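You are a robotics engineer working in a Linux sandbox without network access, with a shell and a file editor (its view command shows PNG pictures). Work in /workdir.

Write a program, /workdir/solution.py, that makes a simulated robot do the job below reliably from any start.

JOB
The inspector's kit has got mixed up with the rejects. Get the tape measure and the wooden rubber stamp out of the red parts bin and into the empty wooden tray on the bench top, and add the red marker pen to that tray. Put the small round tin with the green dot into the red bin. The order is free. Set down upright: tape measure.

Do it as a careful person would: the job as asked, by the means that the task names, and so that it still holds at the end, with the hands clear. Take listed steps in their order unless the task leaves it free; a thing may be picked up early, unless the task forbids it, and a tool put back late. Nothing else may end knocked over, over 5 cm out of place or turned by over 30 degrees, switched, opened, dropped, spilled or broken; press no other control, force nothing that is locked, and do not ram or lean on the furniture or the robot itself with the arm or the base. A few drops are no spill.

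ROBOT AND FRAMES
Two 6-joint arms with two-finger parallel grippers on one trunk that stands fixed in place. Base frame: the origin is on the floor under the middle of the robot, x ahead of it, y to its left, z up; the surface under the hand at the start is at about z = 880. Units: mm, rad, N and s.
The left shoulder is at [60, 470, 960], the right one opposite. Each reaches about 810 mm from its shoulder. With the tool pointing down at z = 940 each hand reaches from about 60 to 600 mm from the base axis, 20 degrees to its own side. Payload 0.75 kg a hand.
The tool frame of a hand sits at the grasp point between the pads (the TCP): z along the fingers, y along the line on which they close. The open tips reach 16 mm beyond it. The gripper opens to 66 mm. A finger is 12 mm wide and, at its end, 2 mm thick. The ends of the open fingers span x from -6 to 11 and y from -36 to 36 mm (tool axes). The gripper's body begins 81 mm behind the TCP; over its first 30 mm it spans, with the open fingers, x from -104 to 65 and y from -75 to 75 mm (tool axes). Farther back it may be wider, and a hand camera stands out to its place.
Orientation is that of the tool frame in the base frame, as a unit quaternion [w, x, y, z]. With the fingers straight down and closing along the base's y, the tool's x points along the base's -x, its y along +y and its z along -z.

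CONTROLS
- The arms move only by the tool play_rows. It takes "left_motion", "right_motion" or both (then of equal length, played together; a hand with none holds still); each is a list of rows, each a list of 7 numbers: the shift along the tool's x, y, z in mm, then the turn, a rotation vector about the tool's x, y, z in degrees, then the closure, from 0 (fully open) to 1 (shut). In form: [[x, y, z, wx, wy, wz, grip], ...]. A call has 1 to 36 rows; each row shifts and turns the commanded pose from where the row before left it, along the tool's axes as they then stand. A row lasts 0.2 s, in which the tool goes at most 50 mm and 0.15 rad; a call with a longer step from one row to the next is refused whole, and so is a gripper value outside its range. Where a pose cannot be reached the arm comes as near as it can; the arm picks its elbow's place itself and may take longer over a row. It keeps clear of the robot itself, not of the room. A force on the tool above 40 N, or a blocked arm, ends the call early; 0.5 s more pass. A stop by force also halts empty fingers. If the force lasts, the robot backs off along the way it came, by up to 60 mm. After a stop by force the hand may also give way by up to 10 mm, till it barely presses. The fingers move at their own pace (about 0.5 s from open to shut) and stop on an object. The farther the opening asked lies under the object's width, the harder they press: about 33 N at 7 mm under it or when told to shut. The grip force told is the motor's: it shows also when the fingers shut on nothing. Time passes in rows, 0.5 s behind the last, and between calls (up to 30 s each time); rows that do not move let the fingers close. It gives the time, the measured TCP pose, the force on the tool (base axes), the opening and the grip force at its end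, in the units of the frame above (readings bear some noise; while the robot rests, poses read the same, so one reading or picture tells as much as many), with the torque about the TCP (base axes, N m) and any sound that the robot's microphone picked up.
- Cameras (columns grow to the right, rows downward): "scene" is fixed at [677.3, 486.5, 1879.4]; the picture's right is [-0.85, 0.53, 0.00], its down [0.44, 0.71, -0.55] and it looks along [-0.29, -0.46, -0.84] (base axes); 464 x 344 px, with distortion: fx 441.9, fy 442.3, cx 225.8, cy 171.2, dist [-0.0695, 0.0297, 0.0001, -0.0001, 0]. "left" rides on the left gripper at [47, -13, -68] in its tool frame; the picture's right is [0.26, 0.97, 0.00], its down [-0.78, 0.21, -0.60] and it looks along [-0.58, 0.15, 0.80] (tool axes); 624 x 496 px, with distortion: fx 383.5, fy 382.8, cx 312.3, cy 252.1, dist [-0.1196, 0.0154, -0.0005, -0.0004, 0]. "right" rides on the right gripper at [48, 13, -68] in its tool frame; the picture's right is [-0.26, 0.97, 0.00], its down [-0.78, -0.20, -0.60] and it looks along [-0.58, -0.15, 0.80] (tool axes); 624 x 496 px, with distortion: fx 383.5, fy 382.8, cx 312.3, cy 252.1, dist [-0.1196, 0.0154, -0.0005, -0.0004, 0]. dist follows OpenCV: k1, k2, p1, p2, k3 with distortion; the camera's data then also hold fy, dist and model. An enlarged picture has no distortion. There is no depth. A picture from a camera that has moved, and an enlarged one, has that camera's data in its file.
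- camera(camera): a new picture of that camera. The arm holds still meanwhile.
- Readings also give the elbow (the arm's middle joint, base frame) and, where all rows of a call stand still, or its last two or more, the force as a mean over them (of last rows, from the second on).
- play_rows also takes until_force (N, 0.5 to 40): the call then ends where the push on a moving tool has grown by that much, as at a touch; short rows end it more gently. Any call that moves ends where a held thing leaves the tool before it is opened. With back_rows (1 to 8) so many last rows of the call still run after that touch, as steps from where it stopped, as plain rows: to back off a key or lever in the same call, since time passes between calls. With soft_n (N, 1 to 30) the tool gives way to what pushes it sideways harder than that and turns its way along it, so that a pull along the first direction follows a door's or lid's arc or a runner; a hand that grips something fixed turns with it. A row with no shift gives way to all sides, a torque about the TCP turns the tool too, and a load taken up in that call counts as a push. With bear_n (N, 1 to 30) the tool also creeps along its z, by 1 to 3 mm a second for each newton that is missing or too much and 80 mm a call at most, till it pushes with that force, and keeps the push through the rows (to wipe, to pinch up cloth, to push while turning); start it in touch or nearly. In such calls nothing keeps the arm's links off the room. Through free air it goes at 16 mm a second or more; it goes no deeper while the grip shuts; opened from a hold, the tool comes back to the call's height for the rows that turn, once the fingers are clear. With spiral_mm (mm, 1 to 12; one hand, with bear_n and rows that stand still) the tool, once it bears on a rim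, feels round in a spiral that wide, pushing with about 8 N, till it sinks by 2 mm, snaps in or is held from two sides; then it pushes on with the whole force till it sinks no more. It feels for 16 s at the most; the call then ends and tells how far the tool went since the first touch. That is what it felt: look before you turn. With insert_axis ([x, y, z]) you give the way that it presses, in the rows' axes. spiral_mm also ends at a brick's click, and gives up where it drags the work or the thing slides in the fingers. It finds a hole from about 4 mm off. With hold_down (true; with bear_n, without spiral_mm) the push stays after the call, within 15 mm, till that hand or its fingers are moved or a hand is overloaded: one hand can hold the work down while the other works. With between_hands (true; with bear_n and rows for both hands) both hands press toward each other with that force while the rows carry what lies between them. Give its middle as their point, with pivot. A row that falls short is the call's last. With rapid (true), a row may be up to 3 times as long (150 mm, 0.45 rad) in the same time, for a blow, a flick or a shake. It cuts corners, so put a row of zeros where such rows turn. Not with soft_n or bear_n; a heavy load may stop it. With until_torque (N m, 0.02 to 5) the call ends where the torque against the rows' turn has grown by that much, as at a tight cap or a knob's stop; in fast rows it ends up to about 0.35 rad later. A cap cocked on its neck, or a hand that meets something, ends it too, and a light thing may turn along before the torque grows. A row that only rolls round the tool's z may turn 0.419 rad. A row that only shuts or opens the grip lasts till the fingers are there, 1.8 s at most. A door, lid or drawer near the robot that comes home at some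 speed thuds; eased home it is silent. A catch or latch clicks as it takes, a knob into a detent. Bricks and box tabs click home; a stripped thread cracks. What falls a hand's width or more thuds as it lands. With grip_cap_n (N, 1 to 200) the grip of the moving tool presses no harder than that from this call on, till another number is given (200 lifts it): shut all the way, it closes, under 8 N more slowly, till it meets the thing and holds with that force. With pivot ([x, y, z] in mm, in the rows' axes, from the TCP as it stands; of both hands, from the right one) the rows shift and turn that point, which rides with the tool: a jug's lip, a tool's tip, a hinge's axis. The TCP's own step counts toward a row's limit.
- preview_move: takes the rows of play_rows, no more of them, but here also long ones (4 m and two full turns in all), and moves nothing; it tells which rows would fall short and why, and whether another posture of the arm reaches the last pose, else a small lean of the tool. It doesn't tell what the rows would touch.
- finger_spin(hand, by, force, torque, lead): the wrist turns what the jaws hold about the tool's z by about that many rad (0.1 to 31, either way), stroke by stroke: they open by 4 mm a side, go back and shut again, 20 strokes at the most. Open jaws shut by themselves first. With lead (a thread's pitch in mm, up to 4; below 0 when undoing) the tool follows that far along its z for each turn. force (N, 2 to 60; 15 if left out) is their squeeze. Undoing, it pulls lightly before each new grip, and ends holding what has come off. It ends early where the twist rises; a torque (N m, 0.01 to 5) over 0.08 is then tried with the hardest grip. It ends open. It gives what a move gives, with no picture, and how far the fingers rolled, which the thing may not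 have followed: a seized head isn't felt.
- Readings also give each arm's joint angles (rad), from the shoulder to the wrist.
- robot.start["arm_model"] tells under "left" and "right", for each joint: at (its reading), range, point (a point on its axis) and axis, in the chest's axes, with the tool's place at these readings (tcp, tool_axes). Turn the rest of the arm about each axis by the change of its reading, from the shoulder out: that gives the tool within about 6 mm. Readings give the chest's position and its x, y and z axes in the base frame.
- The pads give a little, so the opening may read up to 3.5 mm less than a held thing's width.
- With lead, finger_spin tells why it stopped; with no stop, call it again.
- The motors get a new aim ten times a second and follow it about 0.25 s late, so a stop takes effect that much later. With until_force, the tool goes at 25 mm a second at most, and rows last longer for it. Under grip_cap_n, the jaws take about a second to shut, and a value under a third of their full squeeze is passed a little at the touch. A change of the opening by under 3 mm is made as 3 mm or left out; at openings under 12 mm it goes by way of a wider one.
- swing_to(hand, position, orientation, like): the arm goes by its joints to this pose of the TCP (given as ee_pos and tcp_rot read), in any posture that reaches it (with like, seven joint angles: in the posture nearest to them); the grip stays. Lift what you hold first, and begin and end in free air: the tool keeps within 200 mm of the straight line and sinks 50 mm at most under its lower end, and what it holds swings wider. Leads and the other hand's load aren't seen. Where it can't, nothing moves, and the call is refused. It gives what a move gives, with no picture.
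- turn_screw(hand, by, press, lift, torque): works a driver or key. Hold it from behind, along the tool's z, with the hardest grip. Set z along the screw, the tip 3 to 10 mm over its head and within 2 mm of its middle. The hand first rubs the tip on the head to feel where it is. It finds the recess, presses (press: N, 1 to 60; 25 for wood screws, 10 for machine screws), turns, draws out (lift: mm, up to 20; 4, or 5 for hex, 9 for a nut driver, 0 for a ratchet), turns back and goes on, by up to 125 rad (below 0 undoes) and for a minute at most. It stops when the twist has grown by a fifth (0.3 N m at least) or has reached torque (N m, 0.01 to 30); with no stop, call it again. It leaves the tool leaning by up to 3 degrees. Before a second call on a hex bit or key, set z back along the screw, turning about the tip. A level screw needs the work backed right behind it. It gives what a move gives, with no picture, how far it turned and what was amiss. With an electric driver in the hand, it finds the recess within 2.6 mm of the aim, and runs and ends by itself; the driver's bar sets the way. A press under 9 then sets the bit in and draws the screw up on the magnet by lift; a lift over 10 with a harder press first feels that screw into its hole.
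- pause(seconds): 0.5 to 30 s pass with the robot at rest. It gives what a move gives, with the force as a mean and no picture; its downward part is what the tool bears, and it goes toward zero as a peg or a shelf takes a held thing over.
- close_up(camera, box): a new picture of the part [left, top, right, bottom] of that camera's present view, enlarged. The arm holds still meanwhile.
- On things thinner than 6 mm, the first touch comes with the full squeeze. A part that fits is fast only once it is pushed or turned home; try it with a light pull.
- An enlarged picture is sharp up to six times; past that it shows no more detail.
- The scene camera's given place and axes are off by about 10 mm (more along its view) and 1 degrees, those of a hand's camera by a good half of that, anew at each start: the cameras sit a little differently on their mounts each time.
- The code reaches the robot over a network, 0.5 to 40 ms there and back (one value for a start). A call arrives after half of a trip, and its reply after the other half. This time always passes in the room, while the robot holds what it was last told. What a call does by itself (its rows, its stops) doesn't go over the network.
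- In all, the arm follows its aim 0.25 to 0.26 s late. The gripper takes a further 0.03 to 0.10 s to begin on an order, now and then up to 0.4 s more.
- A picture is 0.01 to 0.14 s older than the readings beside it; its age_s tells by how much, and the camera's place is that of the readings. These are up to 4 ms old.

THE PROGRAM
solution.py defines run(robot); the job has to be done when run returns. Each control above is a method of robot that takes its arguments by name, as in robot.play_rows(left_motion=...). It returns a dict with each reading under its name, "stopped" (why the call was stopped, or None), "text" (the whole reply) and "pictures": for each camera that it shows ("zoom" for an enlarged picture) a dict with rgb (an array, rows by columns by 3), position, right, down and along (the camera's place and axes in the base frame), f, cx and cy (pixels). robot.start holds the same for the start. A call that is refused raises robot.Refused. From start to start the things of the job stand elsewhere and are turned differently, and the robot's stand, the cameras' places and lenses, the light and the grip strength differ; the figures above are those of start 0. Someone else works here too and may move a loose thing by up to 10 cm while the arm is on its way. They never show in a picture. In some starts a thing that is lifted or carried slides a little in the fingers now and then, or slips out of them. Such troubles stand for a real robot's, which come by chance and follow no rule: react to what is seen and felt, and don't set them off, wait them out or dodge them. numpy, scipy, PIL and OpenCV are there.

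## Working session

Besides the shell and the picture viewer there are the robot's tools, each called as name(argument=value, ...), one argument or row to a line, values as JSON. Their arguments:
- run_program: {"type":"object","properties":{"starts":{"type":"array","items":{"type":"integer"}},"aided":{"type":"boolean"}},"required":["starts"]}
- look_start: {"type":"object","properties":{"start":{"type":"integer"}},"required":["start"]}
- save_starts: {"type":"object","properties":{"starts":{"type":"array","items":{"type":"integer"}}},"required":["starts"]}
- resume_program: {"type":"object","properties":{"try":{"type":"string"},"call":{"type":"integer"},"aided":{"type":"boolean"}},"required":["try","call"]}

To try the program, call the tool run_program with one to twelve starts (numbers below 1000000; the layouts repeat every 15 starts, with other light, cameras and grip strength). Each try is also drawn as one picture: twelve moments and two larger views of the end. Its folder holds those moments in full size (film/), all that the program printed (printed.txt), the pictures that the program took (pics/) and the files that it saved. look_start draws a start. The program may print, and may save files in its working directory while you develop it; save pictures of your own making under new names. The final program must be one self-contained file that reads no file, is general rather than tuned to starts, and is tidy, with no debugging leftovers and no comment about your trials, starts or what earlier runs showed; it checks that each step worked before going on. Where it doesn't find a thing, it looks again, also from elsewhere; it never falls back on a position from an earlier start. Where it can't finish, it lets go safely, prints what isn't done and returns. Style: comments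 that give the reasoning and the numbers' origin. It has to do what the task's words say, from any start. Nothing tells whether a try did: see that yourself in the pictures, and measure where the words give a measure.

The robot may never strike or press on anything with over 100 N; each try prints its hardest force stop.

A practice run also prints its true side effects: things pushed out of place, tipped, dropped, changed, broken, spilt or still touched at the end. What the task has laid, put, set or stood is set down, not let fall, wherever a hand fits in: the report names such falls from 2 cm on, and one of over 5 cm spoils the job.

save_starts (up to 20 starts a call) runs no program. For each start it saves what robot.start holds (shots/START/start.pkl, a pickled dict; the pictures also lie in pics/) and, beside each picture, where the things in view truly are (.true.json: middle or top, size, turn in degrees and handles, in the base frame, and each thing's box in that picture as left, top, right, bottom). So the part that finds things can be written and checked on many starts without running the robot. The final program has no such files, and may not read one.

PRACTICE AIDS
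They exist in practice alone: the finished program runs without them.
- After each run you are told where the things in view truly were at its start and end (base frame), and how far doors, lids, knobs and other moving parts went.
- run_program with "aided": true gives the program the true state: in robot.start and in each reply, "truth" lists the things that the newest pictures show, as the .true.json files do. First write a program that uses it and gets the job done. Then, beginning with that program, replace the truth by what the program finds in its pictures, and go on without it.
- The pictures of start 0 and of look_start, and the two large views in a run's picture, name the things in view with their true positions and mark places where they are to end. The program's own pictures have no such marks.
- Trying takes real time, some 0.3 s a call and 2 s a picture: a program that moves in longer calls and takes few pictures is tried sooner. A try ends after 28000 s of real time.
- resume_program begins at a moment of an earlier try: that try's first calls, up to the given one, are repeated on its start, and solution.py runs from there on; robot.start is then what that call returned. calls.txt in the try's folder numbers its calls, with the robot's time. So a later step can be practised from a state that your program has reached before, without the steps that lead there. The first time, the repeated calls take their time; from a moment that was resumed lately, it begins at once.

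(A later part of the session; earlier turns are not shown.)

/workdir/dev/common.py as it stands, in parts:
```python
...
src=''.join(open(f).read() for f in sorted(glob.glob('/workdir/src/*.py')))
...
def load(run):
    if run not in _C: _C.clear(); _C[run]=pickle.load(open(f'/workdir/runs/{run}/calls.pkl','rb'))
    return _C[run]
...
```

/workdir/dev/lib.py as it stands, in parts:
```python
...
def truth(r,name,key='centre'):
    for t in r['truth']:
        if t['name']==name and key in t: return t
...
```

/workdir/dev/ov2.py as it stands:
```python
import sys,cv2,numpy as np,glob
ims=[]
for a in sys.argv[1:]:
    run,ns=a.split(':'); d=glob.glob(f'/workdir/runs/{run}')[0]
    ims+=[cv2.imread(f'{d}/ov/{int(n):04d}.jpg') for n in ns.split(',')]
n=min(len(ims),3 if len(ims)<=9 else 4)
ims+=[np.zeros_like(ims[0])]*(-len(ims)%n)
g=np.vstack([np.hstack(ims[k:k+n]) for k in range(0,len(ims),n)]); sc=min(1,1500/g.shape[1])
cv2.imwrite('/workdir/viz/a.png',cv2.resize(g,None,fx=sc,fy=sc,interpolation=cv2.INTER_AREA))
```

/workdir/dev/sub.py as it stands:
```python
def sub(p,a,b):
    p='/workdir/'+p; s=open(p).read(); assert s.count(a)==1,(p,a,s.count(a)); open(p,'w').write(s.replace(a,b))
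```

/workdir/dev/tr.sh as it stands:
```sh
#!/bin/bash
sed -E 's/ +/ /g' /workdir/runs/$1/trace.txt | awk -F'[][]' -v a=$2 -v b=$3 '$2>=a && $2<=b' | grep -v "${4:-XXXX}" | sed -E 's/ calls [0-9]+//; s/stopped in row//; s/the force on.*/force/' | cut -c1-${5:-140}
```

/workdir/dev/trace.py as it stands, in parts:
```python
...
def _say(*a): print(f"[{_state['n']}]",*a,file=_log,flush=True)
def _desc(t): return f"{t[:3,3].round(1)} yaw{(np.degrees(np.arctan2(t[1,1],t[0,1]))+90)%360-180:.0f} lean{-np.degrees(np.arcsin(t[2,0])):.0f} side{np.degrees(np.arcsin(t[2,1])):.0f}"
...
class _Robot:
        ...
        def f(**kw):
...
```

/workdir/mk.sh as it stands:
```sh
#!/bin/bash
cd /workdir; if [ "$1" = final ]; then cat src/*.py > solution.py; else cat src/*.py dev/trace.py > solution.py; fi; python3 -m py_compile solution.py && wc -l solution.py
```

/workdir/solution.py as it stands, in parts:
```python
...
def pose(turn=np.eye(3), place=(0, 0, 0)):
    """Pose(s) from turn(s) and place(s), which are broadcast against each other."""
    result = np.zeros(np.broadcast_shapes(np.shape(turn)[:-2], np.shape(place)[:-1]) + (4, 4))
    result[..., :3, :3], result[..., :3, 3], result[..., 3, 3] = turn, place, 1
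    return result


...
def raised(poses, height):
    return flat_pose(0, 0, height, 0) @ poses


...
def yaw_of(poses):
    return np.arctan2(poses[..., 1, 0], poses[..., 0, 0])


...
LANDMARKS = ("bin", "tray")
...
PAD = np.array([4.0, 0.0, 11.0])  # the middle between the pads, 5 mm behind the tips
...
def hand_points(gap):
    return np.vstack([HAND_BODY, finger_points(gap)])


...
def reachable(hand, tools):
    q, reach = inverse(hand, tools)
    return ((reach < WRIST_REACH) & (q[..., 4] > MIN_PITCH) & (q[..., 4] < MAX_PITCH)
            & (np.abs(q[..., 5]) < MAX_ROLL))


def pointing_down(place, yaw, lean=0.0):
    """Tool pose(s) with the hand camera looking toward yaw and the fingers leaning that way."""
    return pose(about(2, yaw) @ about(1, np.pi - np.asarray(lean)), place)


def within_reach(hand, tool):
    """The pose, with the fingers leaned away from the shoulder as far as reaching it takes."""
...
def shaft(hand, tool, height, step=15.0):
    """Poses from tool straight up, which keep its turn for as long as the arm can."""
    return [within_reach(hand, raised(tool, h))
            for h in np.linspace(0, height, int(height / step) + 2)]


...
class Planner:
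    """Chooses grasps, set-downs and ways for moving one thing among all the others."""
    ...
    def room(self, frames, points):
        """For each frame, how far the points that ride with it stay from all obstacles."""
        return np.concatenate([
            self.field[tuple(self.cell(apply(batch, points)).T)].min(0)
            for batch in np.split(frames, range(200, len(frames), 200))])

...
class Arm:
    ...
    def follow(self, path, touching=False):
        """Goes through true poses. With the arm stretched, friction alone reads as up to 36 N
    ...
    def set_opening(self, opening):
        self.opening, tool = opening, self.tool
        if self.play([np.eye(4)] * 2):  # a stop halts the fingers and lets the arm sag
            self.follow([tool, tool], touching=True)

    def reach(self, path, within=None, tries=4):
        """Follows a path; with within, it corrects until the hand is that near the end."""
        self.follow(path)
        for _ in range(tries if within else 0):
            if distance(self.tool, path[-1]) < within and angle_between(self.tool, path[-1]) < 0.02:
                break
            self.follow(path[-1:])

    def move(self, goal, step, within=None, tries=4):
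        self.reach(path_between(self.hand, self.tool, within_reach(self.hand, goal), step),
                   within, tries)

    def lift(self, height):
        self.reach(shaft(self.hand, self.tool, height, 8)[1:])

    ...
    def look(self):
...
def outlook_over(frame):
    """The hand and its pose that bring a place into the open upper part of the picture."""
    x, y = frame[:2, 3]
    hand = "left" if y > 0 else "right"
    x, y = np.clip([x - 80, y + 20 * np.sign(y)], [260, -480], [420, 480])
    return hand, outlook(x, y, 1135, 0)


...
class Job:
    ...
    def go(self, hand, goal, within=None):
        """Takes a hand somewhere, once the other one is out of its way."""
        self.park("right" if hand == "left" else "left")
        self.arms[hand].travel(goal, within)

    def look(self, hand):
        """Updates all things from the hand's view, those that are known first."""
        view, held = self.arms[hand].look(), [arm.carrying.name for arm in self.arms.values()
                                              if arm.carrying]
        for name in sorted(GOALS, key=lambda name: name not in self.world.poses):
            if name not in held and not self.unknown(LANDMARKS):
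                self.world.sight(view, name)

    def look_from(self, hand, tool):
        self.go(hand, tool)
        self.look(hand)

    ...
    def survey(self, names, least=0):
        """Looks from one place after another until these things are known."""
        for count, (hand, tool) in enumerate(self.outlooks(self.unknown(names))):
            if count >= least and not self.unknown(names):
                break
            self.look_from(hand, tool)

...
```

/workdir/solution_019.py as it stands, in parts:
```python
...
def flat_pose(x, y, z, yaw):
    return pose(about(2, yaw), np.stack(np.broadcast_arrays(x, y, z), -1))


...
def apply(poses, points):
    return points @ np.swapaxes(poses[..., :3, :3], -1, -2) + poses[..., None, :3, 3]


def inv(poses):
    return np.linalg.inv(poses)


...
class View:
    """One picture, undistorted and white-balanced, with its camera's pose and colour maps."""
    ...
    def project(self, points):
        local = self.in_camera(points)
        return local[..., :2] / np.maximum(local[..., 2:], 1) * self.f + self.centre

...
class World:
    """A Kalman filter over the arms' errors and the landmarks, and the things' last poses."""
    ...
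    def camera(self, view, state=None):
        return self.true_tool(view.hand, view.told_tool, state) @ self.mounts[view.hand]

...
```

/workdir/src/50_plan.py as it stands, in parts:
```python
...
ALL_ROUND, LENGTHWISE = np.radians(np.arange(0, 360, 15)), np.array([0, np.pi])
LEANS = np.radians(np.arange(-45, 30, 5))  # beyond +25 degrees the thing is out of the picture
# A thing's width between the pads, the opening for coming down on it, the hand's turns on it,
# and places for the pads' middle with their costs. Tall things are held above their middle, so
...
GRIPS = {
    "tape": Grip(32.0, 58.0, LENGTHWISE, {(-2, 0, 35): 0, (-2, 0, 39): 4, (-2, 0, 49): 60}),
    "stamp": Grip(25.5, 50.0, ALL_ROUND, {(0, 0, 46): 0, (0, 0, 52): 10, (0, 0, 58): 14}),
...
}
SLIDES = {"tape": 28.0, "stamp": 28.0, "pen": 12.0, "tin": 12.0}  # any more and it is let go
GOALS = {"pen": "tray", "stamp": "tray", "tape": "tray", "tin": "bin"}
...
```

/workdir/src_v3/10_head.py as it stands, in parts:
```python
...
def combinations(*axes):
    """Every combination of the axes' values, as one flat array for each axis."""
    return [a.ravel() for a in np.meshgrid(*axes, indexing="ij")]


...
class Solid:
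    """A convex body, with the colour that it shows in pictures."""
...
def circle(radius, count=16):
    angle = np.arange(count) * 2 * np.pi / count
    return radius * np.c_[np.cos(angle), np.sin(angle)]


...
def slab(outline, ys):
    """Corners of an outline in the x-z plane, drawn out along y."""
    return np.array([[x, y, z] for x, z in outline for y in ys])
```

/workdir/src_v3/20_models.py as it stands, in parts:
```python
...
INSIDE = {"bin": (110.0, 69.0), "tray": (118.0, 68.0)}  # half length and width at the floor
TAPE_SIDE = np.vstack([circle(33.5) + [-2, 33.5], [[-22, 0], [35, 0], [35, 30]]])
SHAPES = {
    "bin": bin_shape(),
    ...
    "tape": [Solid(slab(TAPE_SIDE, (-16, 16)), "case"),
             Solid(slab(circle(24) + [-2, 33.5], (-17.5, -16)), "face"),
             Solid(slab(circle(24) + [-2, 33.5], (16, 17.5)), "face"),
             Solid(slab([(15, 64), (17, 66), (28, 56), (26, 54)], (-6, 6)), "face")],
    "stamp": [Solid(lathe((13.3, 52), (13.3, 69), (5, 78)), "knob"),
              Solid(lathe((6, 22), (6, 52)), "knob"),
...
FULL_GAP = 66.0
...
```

```bash
cd /workdir && cat > dev/t40.py <<'E'
import pickle,sys
sys.path.insert(0,'/workdir')
from solution_019 import *
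c=pickle.load(open('/workdir/runs/012_start16/calls.pkl','rb'))
ims=[]
for i,(k,kw,r) in enumerate(c):
    if k=='world' and kw[0][0] in (74,84,99):
        w=World(); vars(w).update(pickle.loads(kw[0][3])); rr=c[i-1][2]
        v=View(rr['pictures']['left'],w.greys['left']); v.hand='left'; v.told_tool=v.camera@inv(w.told_mounts['left']); v.camera=w.camera(v)
        print(w.truth['tape'], v.camera[:3,3])
        x,y=np.meshgrid(np.arange(-50,50,.2),np.arange(50,-50,-.2))
        T=flat_pose(402,116,0,np.radians(-112))
        p=apply(T,np.stack([x,y,np.full(x.shape,912.)],-1).reshape(-1,3)).reshape(*x.shape,3)
        px=v.project(p).astype(np.float32)
        im=cv2.remap((255*np.clip(v.rgb[...,::-1]/255,0,1)**.6).astype(np.uint8),px,None,cv2.INTER_LINEAR)
        for g in range(0,500,50): cv2.line(im,(g,0),(g,500),(255,255,255),1) if g==250 else cv2.line(im,(g,240),(g,260),(255,255,255),1); cv2.line(im,(0,g),(500,g),(255,255,255),1) if g==250 else cv2.line(im,(240,g),(260,g),(255,255,255),1)
        ims.append(im)
cv2.imwrite('/workdir/viz/a.png',np.hstack(ims))
E
python3 dev/t40.py
```

```text
([402.0, 116.0, 900.0], -112.0, 90, 884.0) [ 299.92411855  118.43616877 1207.65724866]
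([402.0, 116.0, 900.0], -112.0, 90, 884.0) [ 331.11238597  120.59048291 1209.51528838]
([402.0, 116.0, 900.0], -112.0, 90, 884.0) [ 523.73788481  138.51133572 1094.12045248]
```

View /workdir/viz/a.png

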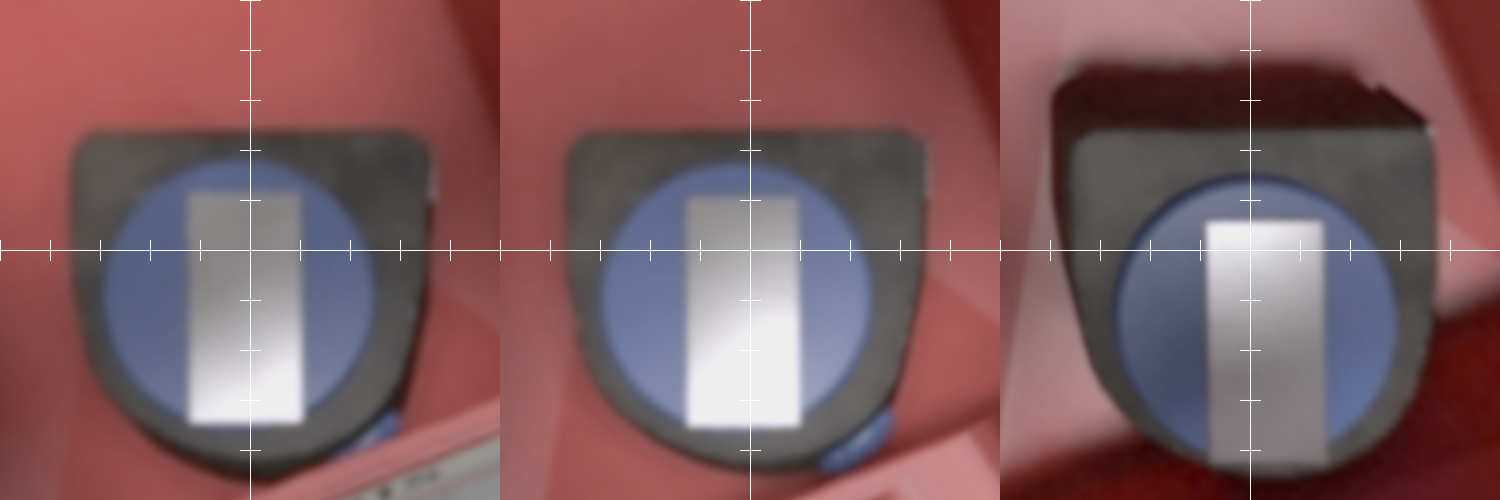

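```bash
cd /workdir && cat dev/e2.py dev/e3.py dev/ds.py; ls ds | sed -E 's/_start.*//' | sort | uniq -c
```

```text
"""track / neg / find over the labelled looks"""
from common import *
import cat
from multiprocessing import Pool
cv2.setNumThreads(1)
MODES=sys.argv[1].split(','); PAT=sys.argv[2] if len(sys.argv)>2 else '*'
old=Matcher.judge
def j(s,f): r=old(s,f); Matcher.last=s.means; return r
Matcher.judge=j
def seeds(w,n,p):
    S=[p]
    for move in w.slides(n): S+=[move(s,st) for s in S for st in (-8,8)]
    return S
def one(f):
    R=pickle.load(open(f,'rb')); out=[]; rng=np.random.default_rng(0); first={}; last={}
    for r in R:
        for n,t in r['truth'].items(): first.setdefault(n,t); last[n]=t
    for r in R:
        w,v=revive(r); T=r['truth']
        if not all(n in w.poses and n in T and np.linalg.norm(w.poses[n][:2,3]-T[n][0][:2])<15 for n in LANDMARKS): continue
        off=np.mean([w.poses[n][:2,3]-T[n][0][:2] for n in LANDMARKS],0); c=getattr(w,'carrying',None)
        if r['gap']<60 and not c: continue
        shift=pose(place=[*off,0]); F={n:true_frame(w,n,T[n]) for n in LABELS if n in T and not (c and c[1]==n)}
        F={n:shift@f for n,f in F.items() if f is not None}
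        base={n:w.poses[n] for n in LANDMARKS}
        for n,f in F.items():
            base[n]=w.poses[n] if n in w.poses and distance(w.poses[n],f)<15 else f
        for n,f in F.items():
            w.poses=dict(base); w.lost={}; rng_mm=distance(f,v.camera); key=(r['run'],r['n'],n,w.container_of(n,f),round(rng_mm))
            vis=(v.mask(bodies_of(n,f))&v.free).sum()>50
            m=w.matcher(v,n,[f],25) if vis else None; share=m.judge(f).share if vis else 0
            def err(g): 
                a=np.degrees(yaw_of(g)-yaw_of(f)); P={'stamp':180,'tin':1e-9}.get(n,360)
                return np.linalg.norm(middle_of(n,g)-middle_of(n,f)),abs((a+P/2)%P-P/2),g[2,2]
            if 'track' in MODES and share>0.2:
                p=w.resting(n,f@flat_pose(*rng.normal(0,3,2),0,rng.normal(0,0.08))); vd=w.refine(v,n,p)
                out.append(('track',*key,share,vd.quality>0.5,vd.share,Matcher.last,err(vd.frame)))
            if 'find' in MODES and not c and rng.random()<(0.5 if share>0.6 else 0.2):
                w.lose(n); t0=time.time(); g=w.find(v,n).frame; vd=w.best
                out.append(('find',*key,share,g is not None,time.time()-t0,np.array([0,vd.score,vd.quality,vd.share]) if vd.frame is not None else np.zeros(4),err(g) if g is not None else (0,0,0)))
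    return out
if __name__=='__main__':
    with Pool(2) as P: res=sum(P.map(one,sorted(glob.glob(f'/workdir/ds/{PAT}.pkl')),1),[])
    pickle.dump(res,open('/workdir/dev/res_'+'_'.join(MODES)+'.pkl','wb')); print(len(res))
import pickle,sys,numpy as np
np.set_printoptions(suppress=True,linewidth=200,precision=2)
res=pickle.load(open(sys.argv[1],'rb'))
for n in ('tape','stamp','pen','tin'):
    R=[r for r in res if r[0]=='track' and r[3]==n]
    if R:
        bad=[r for r in R if r[6]>0.6 and not (r[7] and r[8]>0.25)]; off=[r for r in R if r[7] and min(r[6],r[8])>0.25 and r[5]<300 and (r[10][0]>12 or r[10][1]>15)]
        E=np.array([r[10] for r in R if r[7] and min(r[6],r[8])>0.25 and r[5]<300]); print(n,'track',len(R),'lost',len(bad),'off',len(off),np.percentile(E[:,0],(50,80,95)),np.percentile(E[:,1],(50,80,95)))
        for r in (bad+off)[:7]: print('    ',r[1],r[2],r[4],r[5],round(r[6],2),r[7],round(r[8],2),r[9][1:],np.array(r[10]))
    R=[r for r in res if r[0]=='neg' and r[3]==n]
    if R:
        bad=[r for r in R if r[7] and min(r[6],r[8])>0.25]; print(n,'neg',len(R),'false',len(bad))
        for r in bad[:6]: print('    ',r[1],r[2],r[4],r[5],round(r[6],2),round(r[8],2),r[9][1:])
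    R=[r for r in res if r[0]=='find' and r[3]==n]
    if R:
        miss=[r for r in R if r[6]>0.8 and not r[7]]; wrong=[r for r in R if r[7] and (r[10][0]>25 or (r[10][1]>25 and r[10][1]<(155 if n=='tape' else 999) and (n,r[4])!=('stamp','tray')) or r[10][2]<0.9)]
        print(n,'find',len(R),'visible',sum(r[6]>0.8 for r in R),'missed',len(miss),'wrong',len(wrong),f'time {np.mean([r[8] for r in R]):.2f} max {max(r[8] for r in R):.1f}')
        ok=[r for r in R if r[7] and not any(r is x for x in wrong)]; print('   ok score',np.percentile([r[9][1] for r in ok],(2,5,10,25,50)),'quality',np.percentile([r[9][2] for r in ok],(2,5,10,25,50)))
        for r in miss[:6]+wrong[:10]: print('    ',r[1],r[2],r[4],r[5],round(r[6],2),r[7],r[9][1:],np.array(r[10]))
"""labelled looks -> small pickles"""
import sys,glob,pickle,os; import numpy as np
TN={'tape':'tape','stamp':'stamp','pen':'marker','tin':'desiccant','bin':'reject bin','tray':'empty wooden'}
os.makedirs('/workdir/ds',exist_ok=True)
for d in sorted(sum((glob.glob(f'/workdir/runs/{a}*') for a in sys.argv[1:]),[])):
    C=pickle.load(open(d+'/calls.pkl','rb')); truth={}; out=[]
    for i,(k,kw,r) in enumerate(C):
        if k=='world':
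            n,h,gap,st=kw[0]; rep=C[i-1][2]
            out.append(dict(run=d.split('/')[-1],n=n,hand=h,gap=gap,world=st,pic=rep['pictures'][h],truth=dict(truth)))
        elif r and r.get('truth'):
            for t in r['truth']:
                for n,key in TN.items():
                    if key in t['name'] and 'centre' in t: truth[n]=(t['centre'],t['yaw'],t['tilt'],t['foot_top_z'])
    pickle.dump(out,open('/workdir/ds/'+d.split('/')[-1]+'.pkl','wb')); print(d.split('/')[-1],len(out),end='; ')
      6 010
      8 012
      8 013
      2 014
      8 015
```

```bash
cd /workdir && cat dev/common.py | head -40; grep -n "def true_frame" -A14 dev/*.py | head -40; du -sh runs ds; df -h /workdir | tail -1
```

```text
import sys, pickle, time, glob
sys.path.insert(0,'/workdir/dev')
src=''.join(open(f).read() for f in sorted(glob.glob('/workdir/src/*.py')))
open('/workdir/dev/cat.py','w').write(src)
from cat import *
def grid(ims,n,scale=1,path='/workdir/viz/a.png'):
    H=max(i.shape[0] for i in ims);W=max(i.shape[1] for i in ims)
    ims=[np.pad(i,((0,H-i.shape[0]),(0,W-i.shape[1]),(0,0))) for i in ims]; ims+=[np.zeros_like(ims[0])]*(-len(ims)%n)
    g=np.vstack([np.hstack(ims[k:k+n]) for k in range(0,len(ims),n)])
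    cv2.imwrite(path,cv2.resize(g,None,fx=scale,fy=scale,interpolation=cv2.INTER_AREA))
def bgr(v): return ((255*np.clip(v.rgb[:,:,::-1]/255.,0,1)**0.7).astype(np.uint8)*v.valid[...,None]).copy()
def draw(v,bodies,im=None,col=(0,255,0),spacing=3):
    if im is None: im=bgr(v)
    X,N=v.outline(bodies,spacing)
    for u in v.project(X): cv2.circle(im,tuple(np.round(u).astype(int)),0,col,-1)
    return im
def tr(r,name,key='centre'):
    for t in r['truth']:
        if name in t['name'] and key in t: return t
np.set_printoptions(suppress=True,linewidth=200,precision=2)
_C={}
def load(run):
    if run not in _C: _C.clear(); _C[run]=pickle.load(open(f'/workdir/runs/{run}/calls.pkl','rb'))
    return _C[run]
def looks(run): return [kw[0][0] for k,kw,r in load(run) if k=='world']
def replay(run,n):
    """world and view just after look n"""
    C=load(run)
    for i,(k,kw,r) in enumerate(C):
        if k=='world' and kw[0][0]==n:
            _,h,gap,st=kw[0]; w=World.__new__(World); w.__dict__=pickle.loads(st); w.notes=[]; reply=C[i-1][2]
            v=View(reply['pictures'][h],w.greys[h]); v.hand=h; v.gap=gap; v.camera=w.mounts[h]; v.free=v.valid&~v.mask(finger_corners(gap,-55),4); v.camera=w.camera(v); v.reply=reply
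            return w,v
def ev_img(v,e):
    a=list(e.values()); a=(a+a)[:2]
    return (np.dstack([a[1],a[0],a[0]])*v.free[...,None]*127+127).astype(np.uint8)

def records(pattern='*'):
    for f in sorted(glob.glob(f'/workdir/ds/{pattern}.pkl')): yield from pickle.load(open(f,'rb'))
def record(run,n): return [r for r in records(run) if r['n']==n][0]
dev/common.py:49:def true_frame(w,name,t):
dev/common.py-50-    c,yaw,tilt,fz=t
dev/common.py-51-    if tilt>8 and name!='pen': return None
dev/common.py-52-    f=flat_pose(c[0],c[1],880.,np.radians(yaw+90*(name in LANDMARKS))); f=w.resting(name,f)
dev/common.py-53-    return f if abs(middle_of(name,f)[2]-c[2])<5 else None
3.1G	runs
980M	ds
/dev/vda        252G  5.7G   76G   7% /
```

```bash
cd /workdir && PYTHONPATH=dev python3 - <<'E'
from sub import sub
sub('dev/common.py', "open('/workdir/dev/cat.py','w')", """src=src.replace("        # The containers and the tin's dot are told","        self.means = np.array([0, edges, main, second, seen[3] / (sizes[3] + 1)])\\n        # The containers and the tin's dot are told").replace("        return best if best.quality","        self.best = best\\n        return best if best.quality")
open('/workdir/dev/cat.py','w')""")
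sub('dev/e2.py', "        for n,f in F.items():\n            w.poses=dict(base)", "        for n,f in F.items():\n            if len(sys.argv)>3 and n not in sys.argv[3]: continue\n            w.poses=dict(base)")
E
cd dev && export OMP_NUM_THREADS=1 && python3 ds.py 016 018 >/dev/null && time python3 e2.py track,find '01[3568]*' tape && python3 e3.py res_track_find.pkl && cp res_track_find.pkl res_old.pkl
```

```text
482
tape track 310 lost 0 off 2 [2.17 4.08 7.36] [1.77 3.69 7.32]
     013_start33 92 bin 270 0.29 True 0.31 [0.6  0.74 0.65 0.26] [15.82  7.5   1.  ]
     018_start100 166 tray 191 0.53 True 0.73 [0.45 0.71 0.36 0.77] [12.86 24.95  1.  ]
tape find 172 visible 110 missed 0 wrong 1 time 3.43 max 6.6
   ok score [0.52 0.63 0.7  0.98 1.18] quality [1.37 1.51 1.67 1.83 2.37]
     015_start11 319 tray 391 0.47 True [0.62 1.55 0.76] [11.96 40.37  1.  ]
real	6m2.641s
user	11m46.509s
sys	0m2.180s
```

```bash
cd /workdir && PYTHONPATH=dev python3 - <<'E'
from sub import sub
sub('src/20_models.py', '''TAPE_SIDE = np.vstack([circle(33.5) + [-2, 33.5], [[-22, 0], [35, 0], [35, 30]]])
''', '''TAPE_SIDE = np.vstack([circle(33.5) + [0, 33.5], np.c_[(*combinations((-35, 35), (0, 24)),)]])
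''')
sub('src/20_models.py', '''             Solid(slab(circle(24) + [-2, 33.5], (-17.5, -16)), "face"),
             Solid(slab(circle(24) + [-2, 33.5], (16, 17.5)), "face"),
             Solid(slab([(15, 64), (17, 66), (28, 56), (26, 54)], (-6, 6)), "face")],
''', '''             Solid(slab(circle(25) + [0, 33.5], (-17.5, -16)), "face"),
             Solid(slab(circle(25) + [0, 33.5], (16, 17.5)), "face"),
             Solid(slab([(16, 64), (18, 66), (29, 56), (27, 54)], (-6, 6)), "face")],
''')
sub('src/20_models.py', "np.c_[(*combinations((-35, 35), (0, 24)),)]", "[(-35, 0), (35, 0), (35, 24), (-35, 24)]")
sub('src/50_plan.py', "{(-2, 0, 35): 0, (-2, 0, 39): 4, (-2, 0, 49): 60}", "{(0, 0, 35): 0, (0, 0, 39): 4, (0, 0, 49): 60}")
E
cd dev && export OMP_NUM_THREADS=1 && time python3 e2.py track,find '01[3568]*' tape && python3 e3.py res_track_find.pkl
```

```text
484
tape track 311 lost 0 off 3 [1.77 3.35 5.37] [1.36 2.67 5.09]
     013_start31 89 tray 200 0.52 True 0.65 [0.53 0.71 0.98 0.62] [ 7.99 15.01  1.  ]
     018_start100 166 tray 191 0.5 True 0.61 [0.51 0.79 0.38 0.68] [ 8.96 16.76  1.  ]
     018_start102 126 tray 187 0.43 True 0.67 [0.72 0.61 0.39 0.66] [15.96 12.11  1.  ]
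tape find 173 visible 105 missed 0 wrong 2 time 3.63 max 7.5
   ok score [0.55 0.63 0.74 1.02 1.2 ] quality [1.35 1.48 1.59 1.87 2.38]
     015_start11 319 tray 391 0.49 True [0.58 1.46 0.84] [ 20.53 110.45   1.  ]
     018_start104 230 tray 402 0.3 True [0.35 1.2  0.69] [26.25 91.82  1.  ]
real	6m31.647s
user	12m33.765s
sys	0m2.206s
```

```bash
cd /workdir && cat > dev/exp1.py <<'E'

def _exp(robot):
    job=Job(robot); w=job.world
    w.lost['tape']=flat_pose(400,110,884,0)
    job.survey(LANDMARKS,least=0); 
    job.survey([*LANDMARKS,'tape'],least=5)
    arm=job.arms['left']; f=w.poses['tape']; c=apply(f,np.array([[0,0,33.5]]))[0]
    _say('TAPE',c,f[:3,:3].round(2).tolist())
    # drag by the top face
    goal=pointing_down([c[0],c[1],c[2]+16+16],np.radians(-90),np.radians(-10))
    goal=within_reach('left',goal)
    job.go('left',raised(goal,60),within=3); job.look('left')
    arm.set_opening(0)
    arm.reach(shaft('left',raised(goal,10),50,8)[::-1],within=2)
    arm.follow(shaft('left',raised(goal,-6),16,4)[::-1],touching=True)
    _say('pressed',_desc(arm.tool),arm.readings['left_contact_force'])
    arm.follow([pose(place=(k*5,0,-6))@goal for k in range(1,7)],touching=True)
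    _say('dragged',_desc(arm.tool),arm.readings['left_contact_force'])
    arm.lift(60); arm.set_opening(66); job.look('left')
_run=_exp
E
./mk.sh && cat dev/exp1.py >> solution.py
```

```text
1718 solution.py
```

resume_program(
  try="012_start16",
  call=74,
  aided=true,
)

```text
start 16: the program ran to its end; ended at 214 s after 38 calls; force stops 0; side effects: tape measure tipped; picture: runs/020_start16/film.png
truly, at the start (base frame, mm): tape measure middle [430.0, 120.0, 917.0], turned -90.0 degrees; wooden tray top [399.0, -90.0, 884.0], turned 89.0 degrees; rubber stamp middle [515.0, 120.0, 923.0], turned -90.0 degrees; marker pen middle [409.0, -300.0, 889.0], turned 69.0 degrees; green-dot desiccant tin middle [434.0, 305.0, 887.0], turned -132.0 degrees; reject bin top [470.0, 120.0, 884.0], turned -90.0 degrees; reject bin middle [470.0, 120.0, 942.0], turned -90.0 degrees; empty wooden tray middle [399.0, -90.0, 893.0], turned 89.0 degrees; brass cartridge middle [642.0, -510.0, 893.0], turned 3.0 degrees; right bench drawer middle [449.0, -400.0, 752.0], slid to 0.0 (shut 0.0, open 360.0); brass cartridge middle [664.0, -510.0, 893.0], turned 3.0 degrees
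truly, at the end (base frame, mm): tape measure middle [429.0, 113.0, 900.0], turned -112.0 degrees; wooden tray top [399.0, -90.0, 884.0], turned 89.0 degrees; rubber stamp middle [515.0, 120.0, 923.0], turned -90.0 degrees; marker pen middle [394.0, -111.0, 898.0], turned 179.0 degrees; green-dot desiccant tin middle [434.0, 305.0, 887.0], turned -132.0 degrees; reject bin top [470.0, 120.0, 884.0], turned -90.0 degrees; reject bin middle [470.0, 120.0, 942.0], turned -90.0 degrees; empty wooden tray middle [399.0, -90.0, 893.0], turned 89.0 degrees; lot 2208 steel can middle [746.0, 260.0, 971.0], turned 90.0 degrees; bench scale tare button middle [611.0, 420.0, 944.0], slid to -0.0 (shut 0.0, open 2.0); right bench drawer middle [449.0, -400.0, 752.0], slid to 0.0 (shut 0.0, open 360.0); brass cartridge middle [642.0, -510.0, 893.0], turned 3.0 degrees; brass cartridge middle [664.0, -250.0, 897.0], turned 3.0 degrees; brass cartridge middle [664.0, -510.0, 893.0], turned 3.0 degrees; brass cartridge middle [642.0, -250.0, 897.0], turned 3.0 degrees
truly, parts that move: right bench drawer slides from 0 (shut) to 360 (open) mm: 0 at the start, 0 to 0 on the way, 0 at the end; bench scale tare button slides from 0 (shut) to 2 (open) mm: -0 at the start, -0 to -0 on the way, -0 at the end; left bench drawer slides from 0 (shut) to 360 (open) mm: 0 at the start, 0 to 0 on the way, 0 at the end
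```

```bash
cd /workdir && dev/tr.sh 020_start16 0 100 'move ' 170 | tail -48; ls runs/020_start16/ov
```

```text
[1] TRUTH tape [402.0, 116.0, 900.0] -112.0 90 884.0
[1] TRUTH stamp [515.0, 120.0, 923.0] -90.0 0 884.0
[1] TRUTH pen [394.0, -111.0, 898.0] 179.0 0 889.0
[1] TRUTH tin [434.0, 305.0, 887.0] -132.0 0 880.0
[1] TRUTH bin [470.0, 120.0, 942.0] -90.0 0 880.0
[1] TRUTH tray [399.0, -90.0, 893.0] 89.0 0 880.0
[4] landmarks bin [485.7 130.2] 3
[4] landmarks bin [485.7 130.2] 3
[4] look left [ 324.3 439.6 1142.1] yaw-74 lean-2 side-1 gap 66.0 n=1 med=0.00 bin [485.7 130.2] 3 NO tray
[6] landmarks bin [469.5 120.4] 0 tray [400.3 -89.4] -1
[6] look right [ 329.5 -451.5 1148.4] yaw74 lean0 side-2 gap 65.7 n=1 med=0.00 bin [469.5 120.4] 0 tray [400.3 -89.4] -1
[6] sight pen [ 396. -111.3 898. ] 179 tilt 0 q2.52 s1.00 FOUND q2.54
[6] missing stamp
[6] missing tape
[6] missing tin
[10] look left [ 320.2 131.3 1136.5] yaw-0 lean-0 side0 gap 66.0 n=1 med=0.00 bin [468.8 122.4] 1 tray [399.5 -88.1] -1
[10] sight pen [ 395.1 -110. 898. ] 179 tilt 0 q2.61 s0.72 
[10] sight stamp [515.5 123. 923. ] 90 tilt 0 q1.12 s1.00 FOUND q1.13
[10] sight tape [396.9 118.7 901.5] -110 tilt 90 q1.82 s0.75 FOUND q2.15
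[10] missing tin
[13] look left [ 324.2 435. 1145.7] yaw-75 lean1 side-1 gap 66.0 n=1 med=0.00 bin [468.6 122.9] 0 tray [399.2 -87.8] -1
[13] sight pen [ 395.3 -113.5 898. ] 177 tilt 0 q1.45 s0.37 
[13] sight tin [431.5 309.5 887. ] 0 tilt 0 q1.83 s1.00 FOUND q1.83
[15] look right [ 321. -450.2 1147.7] yaw75 lean0 side-0 gap 65.7 n=1 med=0.00 bin [468.8 123. ] 0 tray [398.8 -87.6] -1
[15] sight pen [ 394.9 -109.2 898. ] 177 tilt 0 q2.32 s1.00 
[19] look left [ 388.8 143.2 1137.8] yaw-0 lean0 side-1 gap 66.0 n=1 med=0.00 bin [468.4 123.6] 0 tray [398.2 -87.3] -1
[19] sight stamp [514.6 124.1 923. ] 90 tilt 0 q1.43 s1.00 
[19] sight tape [398.4 119.4 901.5] -113 tilt 90 q2.13 s1.00 
[19] sight tin [432. 309.5 887. ] 0 tilt 0 q1.90 s1.00 
[24] look right [ 317.6 -108.2 1134.6] yaw-0 lean1 side-1 gap 65.7 n=1 med=0.00 bin [469.5 123.9] 0 tray [400.7 -87.5] -1
[24] sight pen [ 396.9 -109.1 898. ] 178 tilt 0 q2.46 s1.00 
[24] TAPE [399.5 119.5 901.5] [[-0.38, 0.0, -0.92], [-0.92, -0.0, 0.38], [0.0, 1.0, 0.0]]
[30] look left [399.3 121.6 992.9] yaw-90 lean-10 side0 gap 66.0 n=1 med=0.00 bin [469.6 123.7] 1 tray [400.9 -87.6] -1
[30] sight stamp [518.3 123.3 923. ] 89 tilt 0 q1.59 s0.88 
[30] sight tape [400.8 119.7 901.5] -108 tilt 90 q1.98 s1.00 
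[31] opening left 0 -> 0.0 20.1
[34] pressed [399.1 120.2 932.2] yaw-90 lean-10 side0 [11.4, -11.7, 17.2]
[35] TRUTH tape [429.0, 113.0, 900.0] -112.0 90 884.0
[35] dragged [426.2 117.8 932.6] yaw-90 lean-10 side0 [-18.9, 16.8, 0.3]
[37] opening left 66 -> 66.0 0.0
[38] look left [426.7 118.2 990.9] yaw-90 lean-10 side-0 gap 66.0 n=1 med=0.00 bin [469.6 123.7] 1 tray [400.8 -87.6] -1
[38] sight stamp [516.8 123.8 923. ] 93 tilt 0 q1.67 s0.84 
[38] sight tape [428.9 116.1 901.5] -105 tilt 90 q1.97 s1.00 
[38] end 84 s
0004.jpg
0006.jpg
0010.jpg
0013.jpg
0015.jpg
0019.jpg
0024.jpg
0030.jpg
0038.jpg
```

```bash
cd /workdir && tail -2 runs/020_start16/calls.txt; cat > dev/exp1.py <<'E'

def _exp(robot):
    job=Job(robot); w=job.world
    w.lost['tape']=flat_pose(430,110,884,0)
    job.arms['left'].follow(shaft('left',job.arms['left'].tool,0)+[raised(job.arms['left'].tool,0)])
    job.survey([*LANDMARKS,'tape'],least=4)
    job.look_from(*outlook_over(w.poses['tape']))
    arm=job.arms['left']; f=w.poses['tape']; c=apply(f,np.array([[0,0,33.5]]))[0]
    _say('TAPE',c,f[:3,:3].round(2).tolist())
    goal=pointing_down([c[0],c[1],c[2]+16+16],np.radians(-130),np.radians(-5))
    job.go('left',raised(goal,60),within=3); job.look('left')
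    f=w.poses['tape']; c=apply(f,np.array([[0,0,33.5]]))[0]
    goal=pointing_down([c[0],c[1],c[2]+16+16],np.radians(-130),np.radians(-5))
    arm.set_opening(44)
    arm.reach(shaft('left',raised(goal,10),50,8)[::-1],within=2)
    arm.follow(shaft('left',raised(goal,-6),16,4)[::-1],touching=True)
    _say('pressed',_desc(arm.tool),arm.readings['left_contact_force'])
    turn=np.pi-(yaw_of(f)%np.pi); turn=turn-np.pi if turn>2 else turn
    _say('turn',np.degrees(turn))
    P=pose(place=c)
    arm.follow([raised(P@flat_pose(0,0,0,a)@inv(P)@goal,-6) for a in np.linspace(0,np.radians(-68)*-1*-1 if 0 else turn,16)[1:]],touching=True)
    _say('turned',_desc(arm.tool),arm.readings['left_contact_force'])
    arm.lift(60); arm.set_opening(66); job.look('left')
    for _ in range(2):
        f=w.poses['tape']; c=apply(f,np.array([[0,0,33.5+15]]))[0]; o=f[:3,2]
        yaw=np.arctan2(o[1],o[0]); yaw=yaw if np.sin(yaw)<0 else yaw+np.pi
        tool=pointing_down(c+[0,0,1],yaw,np.radians(-5))@pose(place=-PAD); entry=pose(place=10*o)@tool
        _say('room',Planner(w,'tape').room(np.array([tool,entry]),hand_points(66)),reachable('left',tool),_desc(tool))
        arm.move(raised(entry,55),10,within=3); job.look('left')
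    arm.reach(shaft('left',entry,55,8)[::-1],within=2)
    arm.move(tool,4,within=2,tries=2); job.look('left')
    arm.set_opening(0)
    arm.lift(25); arm.look(); arm.lift(25); arm.look(); robot.pause(seconds=2); arm.look()
_run=_exp
E
./mk.sh && cat dev/exp1.py >> solution.py
```

```text
111 213.8 s play_rows
112 213.8 s camera
1718 solution.py
```

resume_program(
  try="020_start16",
  call=112,
  aided=true,
)

```text
start 16: the program ran to its end; ended at 294 s after 40 calls; force stops 1, the hardest at 40 N; side effects: tape measure tipped; tape measure is still touched; reject bin is still touched; picture: runs/021_start16/film.png
truly, at the start (base frame, mm): tape measure middle [430.0, 120.0, 917.0], turned -90.0 degrees; wooden tray top [399.0, -90.0, 884.0], turned 89.0 degrees; rubber stamp middle [515.0, 120.0, 923.0], turned -90.0 degrees; marker pen middle [409.0, -300.0, 889.0], turned 69.0 degrees; green-dot desiccant tin middle [434.0, 305.0, 887.0], turned -132.0 degrees; reject bin top [470.0, 120.0, 884.0], turned -90.0 degrees; reject bin middle [470.0, 120.0, 942.0], turned -90.0 degrees; empty wooden tray middle [399.0, -90.0, 893.0], turned 89.0 degrees; brass cartridge middle [642.0, -510.0, 893.0], turned 3.0 degrees; right bench drawer middle [449.0, -400.0, 752.0], slid to 0.0 (shut 0.0, open 360.0); brass cartridge middle [664.0, -510.0, 893.0], turned 3.0 degrees
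truly, at the end (base frame, mm): tape measure middle [441.0, 70.0, 900.0], turned -87.0 degrees; wooden tray top [399.0, -90.0, 884.0], turned 89.0 degrees; rubber stamp middle [517.0, 107.0, 923.0], turned -81.0 degrees; marker pen middle [394.0, -111.0, 898.0], turned 179.0 degrees; green-dot desiccant tin middle [434.0, 305.0, 887.0], turned -132.0 degrees; reject bin top [472.0, 100.0, 884.0], turned -81.0 degrees; reject bin middle [472.0, 100.0, 942.0], turned -81.0 degrees; empty wooden tray middle [399.0, -90.0, 893.0], turned 89.0 degrees; lot 2208 steel can middle [746.0, 260.0, 971.0], turned 90.0 degrees; brass cartridge middle [664.0, -250.0, 897.0], turned 3.0 degrees; brass cartridge middle [642.0, -250.0, 897.0], turned 3.0 degrees; brass cartridge middle [642.0, -510.0, 893.0], turned 3.0 degrees; right bench drawer middle [449.0, -400.0, 752.0], slid to 0.0 (shut 0.0, open 360.0); brass cartridge middle [707.0, -250.0, 897.0], turned 3.0 degrees; brass cartridge middle [664.0, -510.0, 893.0], turned 3.0 degrees; brass cartridge middle [685.0, -250.0, 897.0], turned 3.0 degrees
truly, parts that move: right bench drawer slides from 0 (shut) to 360 (open) mm: 0 at the start, 0 to 0 on the way, 0 at the end; bench scale tare button slides from 0 (shut) to 2 (open) mm: -0 at the start, -0 to -0 on the way, -0 at the end; left bench drawer slides from 0 (shut) to 360 (open) mm: 0 at the start, 0 to 0 on the way, 0 at the end
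^^^^^^^^^^^^
  File "solution.py", line 1748, in _exp
    arm.reach(shaft('left',entry,55,8)[::-1],within=2)
    ~~~~~~~~~^^^^^^^^^^^^^^^^^^^^^^^^^^^^^^^^^^^^^^^^^
  File "solution.py", line 1680, in new
    try: r=old(s,*a,**k)
           ~~~^^^^^^^^^^
  File "solution.py", line 1342, in reach
    self.follow(path[-1:])
    ~~~~~~~~~~~^^^^^^^^^^^
  File "solution.py", line 1321, in follow
    raise Setback(stopped)
<run_path>.Setback: stopped in row 2 (left hand): the force on the tool passed its limit at 40 N (the readings are from after the stop); the commanded pose is now the measured one
```

```bash
cd /workdir && dev/tr.sh 021_start16 15 100 'sight [ps]\|sight tin\|landmarks' 150 | head -48; python3 dev/ov2.py 021_start16:$(ls runs/021_start16/ov | tail -4 | sed 's/.jpg//' | tr '\n' ',' | sed 's/,$//')
```

```text
[15] move left [ 376.5 125. 1135. ] yaw-0 lean1 side-1 err [ 0.4 -0.4 -0.6] 0.2deg gap 66.0 F [ 3. -2. 5.]
[16] look left [ 376.8 125. 1134.2] yaw-0 lean1 side-2 gap 66.0 n=1 med=0.00 bin [468.4 124. ] 1 tray [399.8 -88. ] -1
[16] sight tape [424.9 116.4 901.5] -112 tilt 90 q1.92 s1.00 
[16] TAPE [424.9 116.4 901.5] [[-0.38, 0.0, -0.92], [-0.92, -0.0, 0.38], [0.0, 1.0, 0.0]]
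[17] move left [ 424.9 116.4 1134.2] yaw-130 lean-4 side13 err [ 0.1 2. -1. ] 0.4deg gap 66.0 F [-8. 9. -6.]
[19] move left [424.9 116.4 993.5] yaw-130 lean-5 side0 err [-0.4 -0.8 0.2] 0.4deg gap 66.0 F [ 19. -21. 6.]
[20] look left [425.8 115.8 993.5] yaw-130 lean-5 side0 gap 66.0 n=1 med=0.00 bin [467.8 124.5] 1 tray [398.8 -87. ] -1
[20] sight tape [425.9 119.2 901.5] -112 tilt 90 q1.93 s1.00 
[21] opening left 44 -> 44.0 0.1
[23] move left [425.9 119.2 943.5] yaw-130 lean-5 side0 err [-0.7 -0.4 -1.3] 0.3deg gap 44.0 F [-1. 2. 4.]
[24] pressed [426.3 119. 932. ] yaw-130 lean-5 side0 [7.5, -8.6, 16.3]
[24] turn 112.19425942114381
[25] TRUTH tape [441.0, 83.0, 900.0] -91.0 90 884.0
[25] TRUTH stamp [519.0, 115.0, 923.0] -85.0 0 884.0
[25] TRUTH bin [474.0, 111.0, 942.0] -85.0 0 880.0
[25] turned [425. 117.4 932.2] yaw-18 lean-5 side-0 [15.3, -16.9, 6.6]
[26] move left [425. 117.4 992.2] yaw-18 lean-5 side-0 err [ 0. -0. -1.5] 0.2deg gap 44.0 F [-20. 19. -8.]
[27] opening left 66 -> 66.0 0.0
[28] look left [425.3 117.4 991.4] yaw-18 lean-5 side-0 gap 66.0 n=1 med=0.00 bin [467.8 124.5] 1 tray [398.8 -87. ] -1
[28] sight tape [444. 91.5 901.5] -109 tilt 90 q1.40 s0.92 
[28] room [-1.4 -1.4] True [434.5 94.8 913.1] yaw-19 lean-5 side0
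[29] TRUTH stamp [519.0, 114.0, 923.0] -85.0 0 884.0
[30] TRUTH tape [441.0, 80.0, 900.0] -90.0 90 884.0
[30] TRUTH stamp [519.0, 113.0, 923.0] -84.0 0 884.0
[30] TRUTH bin [474.0, 108.0, 942.0] -84.0 0 880.0
[31] move left [425.1 98. 968.1] yaw-19 lean-5 side-0 err [1. 0.2 1.9] 0.4deg gap 65.7 F [ 20. -15. 7.]
[32] look left [426.1 98.2 970. ] yaw-19 lean-5 side-0 gap 65.7 n=1 med=0.00 bin [467.8 124.5] 1 tray [398.8 -87. ] -1
[32] sight tape [439.7 87. 901.5] -105 tilt 90 q1.73 s0.93 
[32] room [-1.5 -1.3] True [430. 89.5 913.1] yaw-15 lean-5 side0
[33] TRUTH tape [440.0, 74.0, 900.0] -88.0 90 884.0
[33] TRUTH stamp [517.0, 110.0, 923.0] -82.0 0 884.0
[33] TRUTH bin [472.0, 104.0, 942.0] -82.0 0 880.0
[34] TRUTH tape [440.0, 73.0, 900.0] -88.0 90 884.0
[34] TRUTH stamp [517.0, 109.0, 923.0] -82.0 0 884.0
[34] TRUTH bin [472.0, 102.0, 942.0] -82.0 0 880.0
[36] move left [420.3 92.1 968.1] yaw-15 lean-5 side0 err [-0.2 -0.7 -2.5] 0.4deg gap 66.0 F [ 21. -21. 4.]
[37] look left [420. 91.4 965.7] yaw-15 lean-5 side0 gap 66.0 n=1 med=0.00 bin [467.8 124.5] 1 tray [398.8 -87. ] -1
[37] sight tape [438.8 79.8 901.5] -97 tilt 90 q1.73 s0.85 
[38] TRUTH tape [441.0, 71.0, 900.0] -87.0 90 884.0
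[38] TRUTH stamp [517.0, 107.0, 923.0] -82.0 0 884.0
[38] TRUTH bin [472.0, 101.0, 942.0] -82.0 0 880.0
[39] TRUTH bin [472.0, 100.0, 943.0] -82.0 0 880.0
[40] STOPPED  2 (left hand): force
[40] TRUTH tape [441.0, 70.0, 900.0] -87.0 90 884.0
[40] TRUTH stamp [517.0, 107.0, 923.0] -81.0 0 884.0
[40] TRUTH bin [472.0, 100.0, 942.0] -81.0 0 880.0
[40] SETBACK reach  2 (left hand): force
[40] Traceback (most recent call last):
```

View /workdir/viz/a.png

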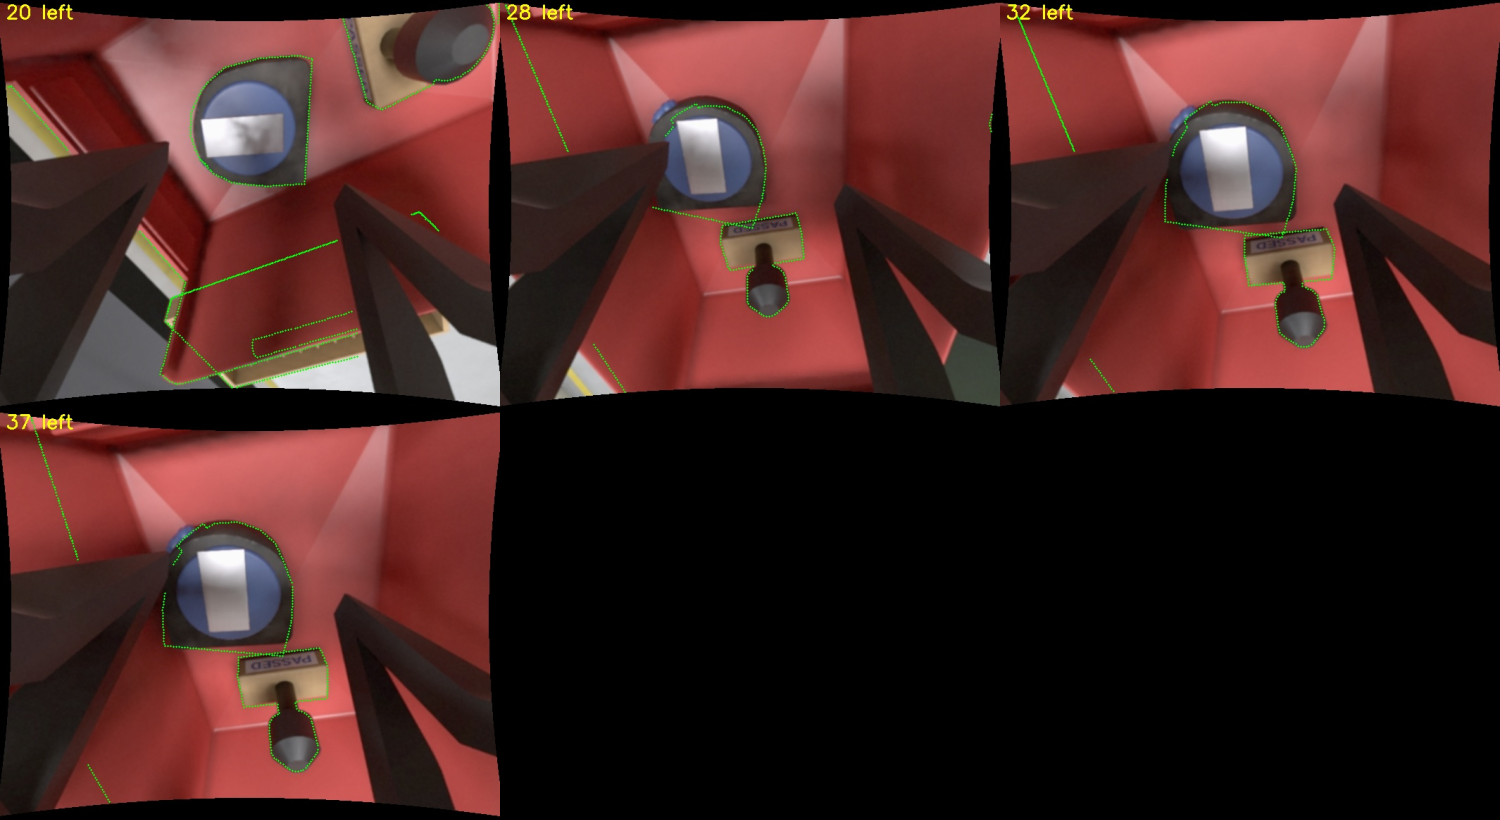

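```bash
cd /workdir && PYTHONPATH=dev python3 - <<'E'
from sub import sub
P='src/50_plan.py'
s=open(P).read()
a=s.index("# A thing's width between the pads"); b=s.index("SLIDES = ")
s=s[:a]+'''# A way to hold a thing: its width between the pads, the opening for coming down on it, the turns
# whose y is the closing line, the places for the pads' middle with their costs, and how much
# farther out from the thing's middle the fingers come down.
Grip = namedtuple("Grip", "width opening turns places run_up", defaults=[0.0])
# Tall things are held above their middle, so that they hang upright, but deep enough to stay in
# the fingers if they slide. On flat ones the tips stay some 3 mm off the ground.
GRIPS = {
    "tape": Grip(32.0, 58.0, LENGTHWISE, {(0, 0, 35): 0, (0, 0, 39): 4, (0, 0, 49): 60}),
    "stamp": Grip(25.5, 50.0, ALL_ROUND, {(0, 0, 46): 0, (0, 0, 52): 10, (0, 0, 58): 14}),
    "pen": Grip(16.0, 44.0, LENGTHWISE, {(3, 0, 8): 0, (-25, 0, 8): 4, (35, 0, 8): 4}),
    "tin": Grip(52.0, FULL_GAP, ALL_ROUND, {(0, 0, 7.5): 0}),
}
'''+s[b:]
open(P,'w').write(s)
E
git --version 2>/dev/null; echo
```

```text
(no output)
```

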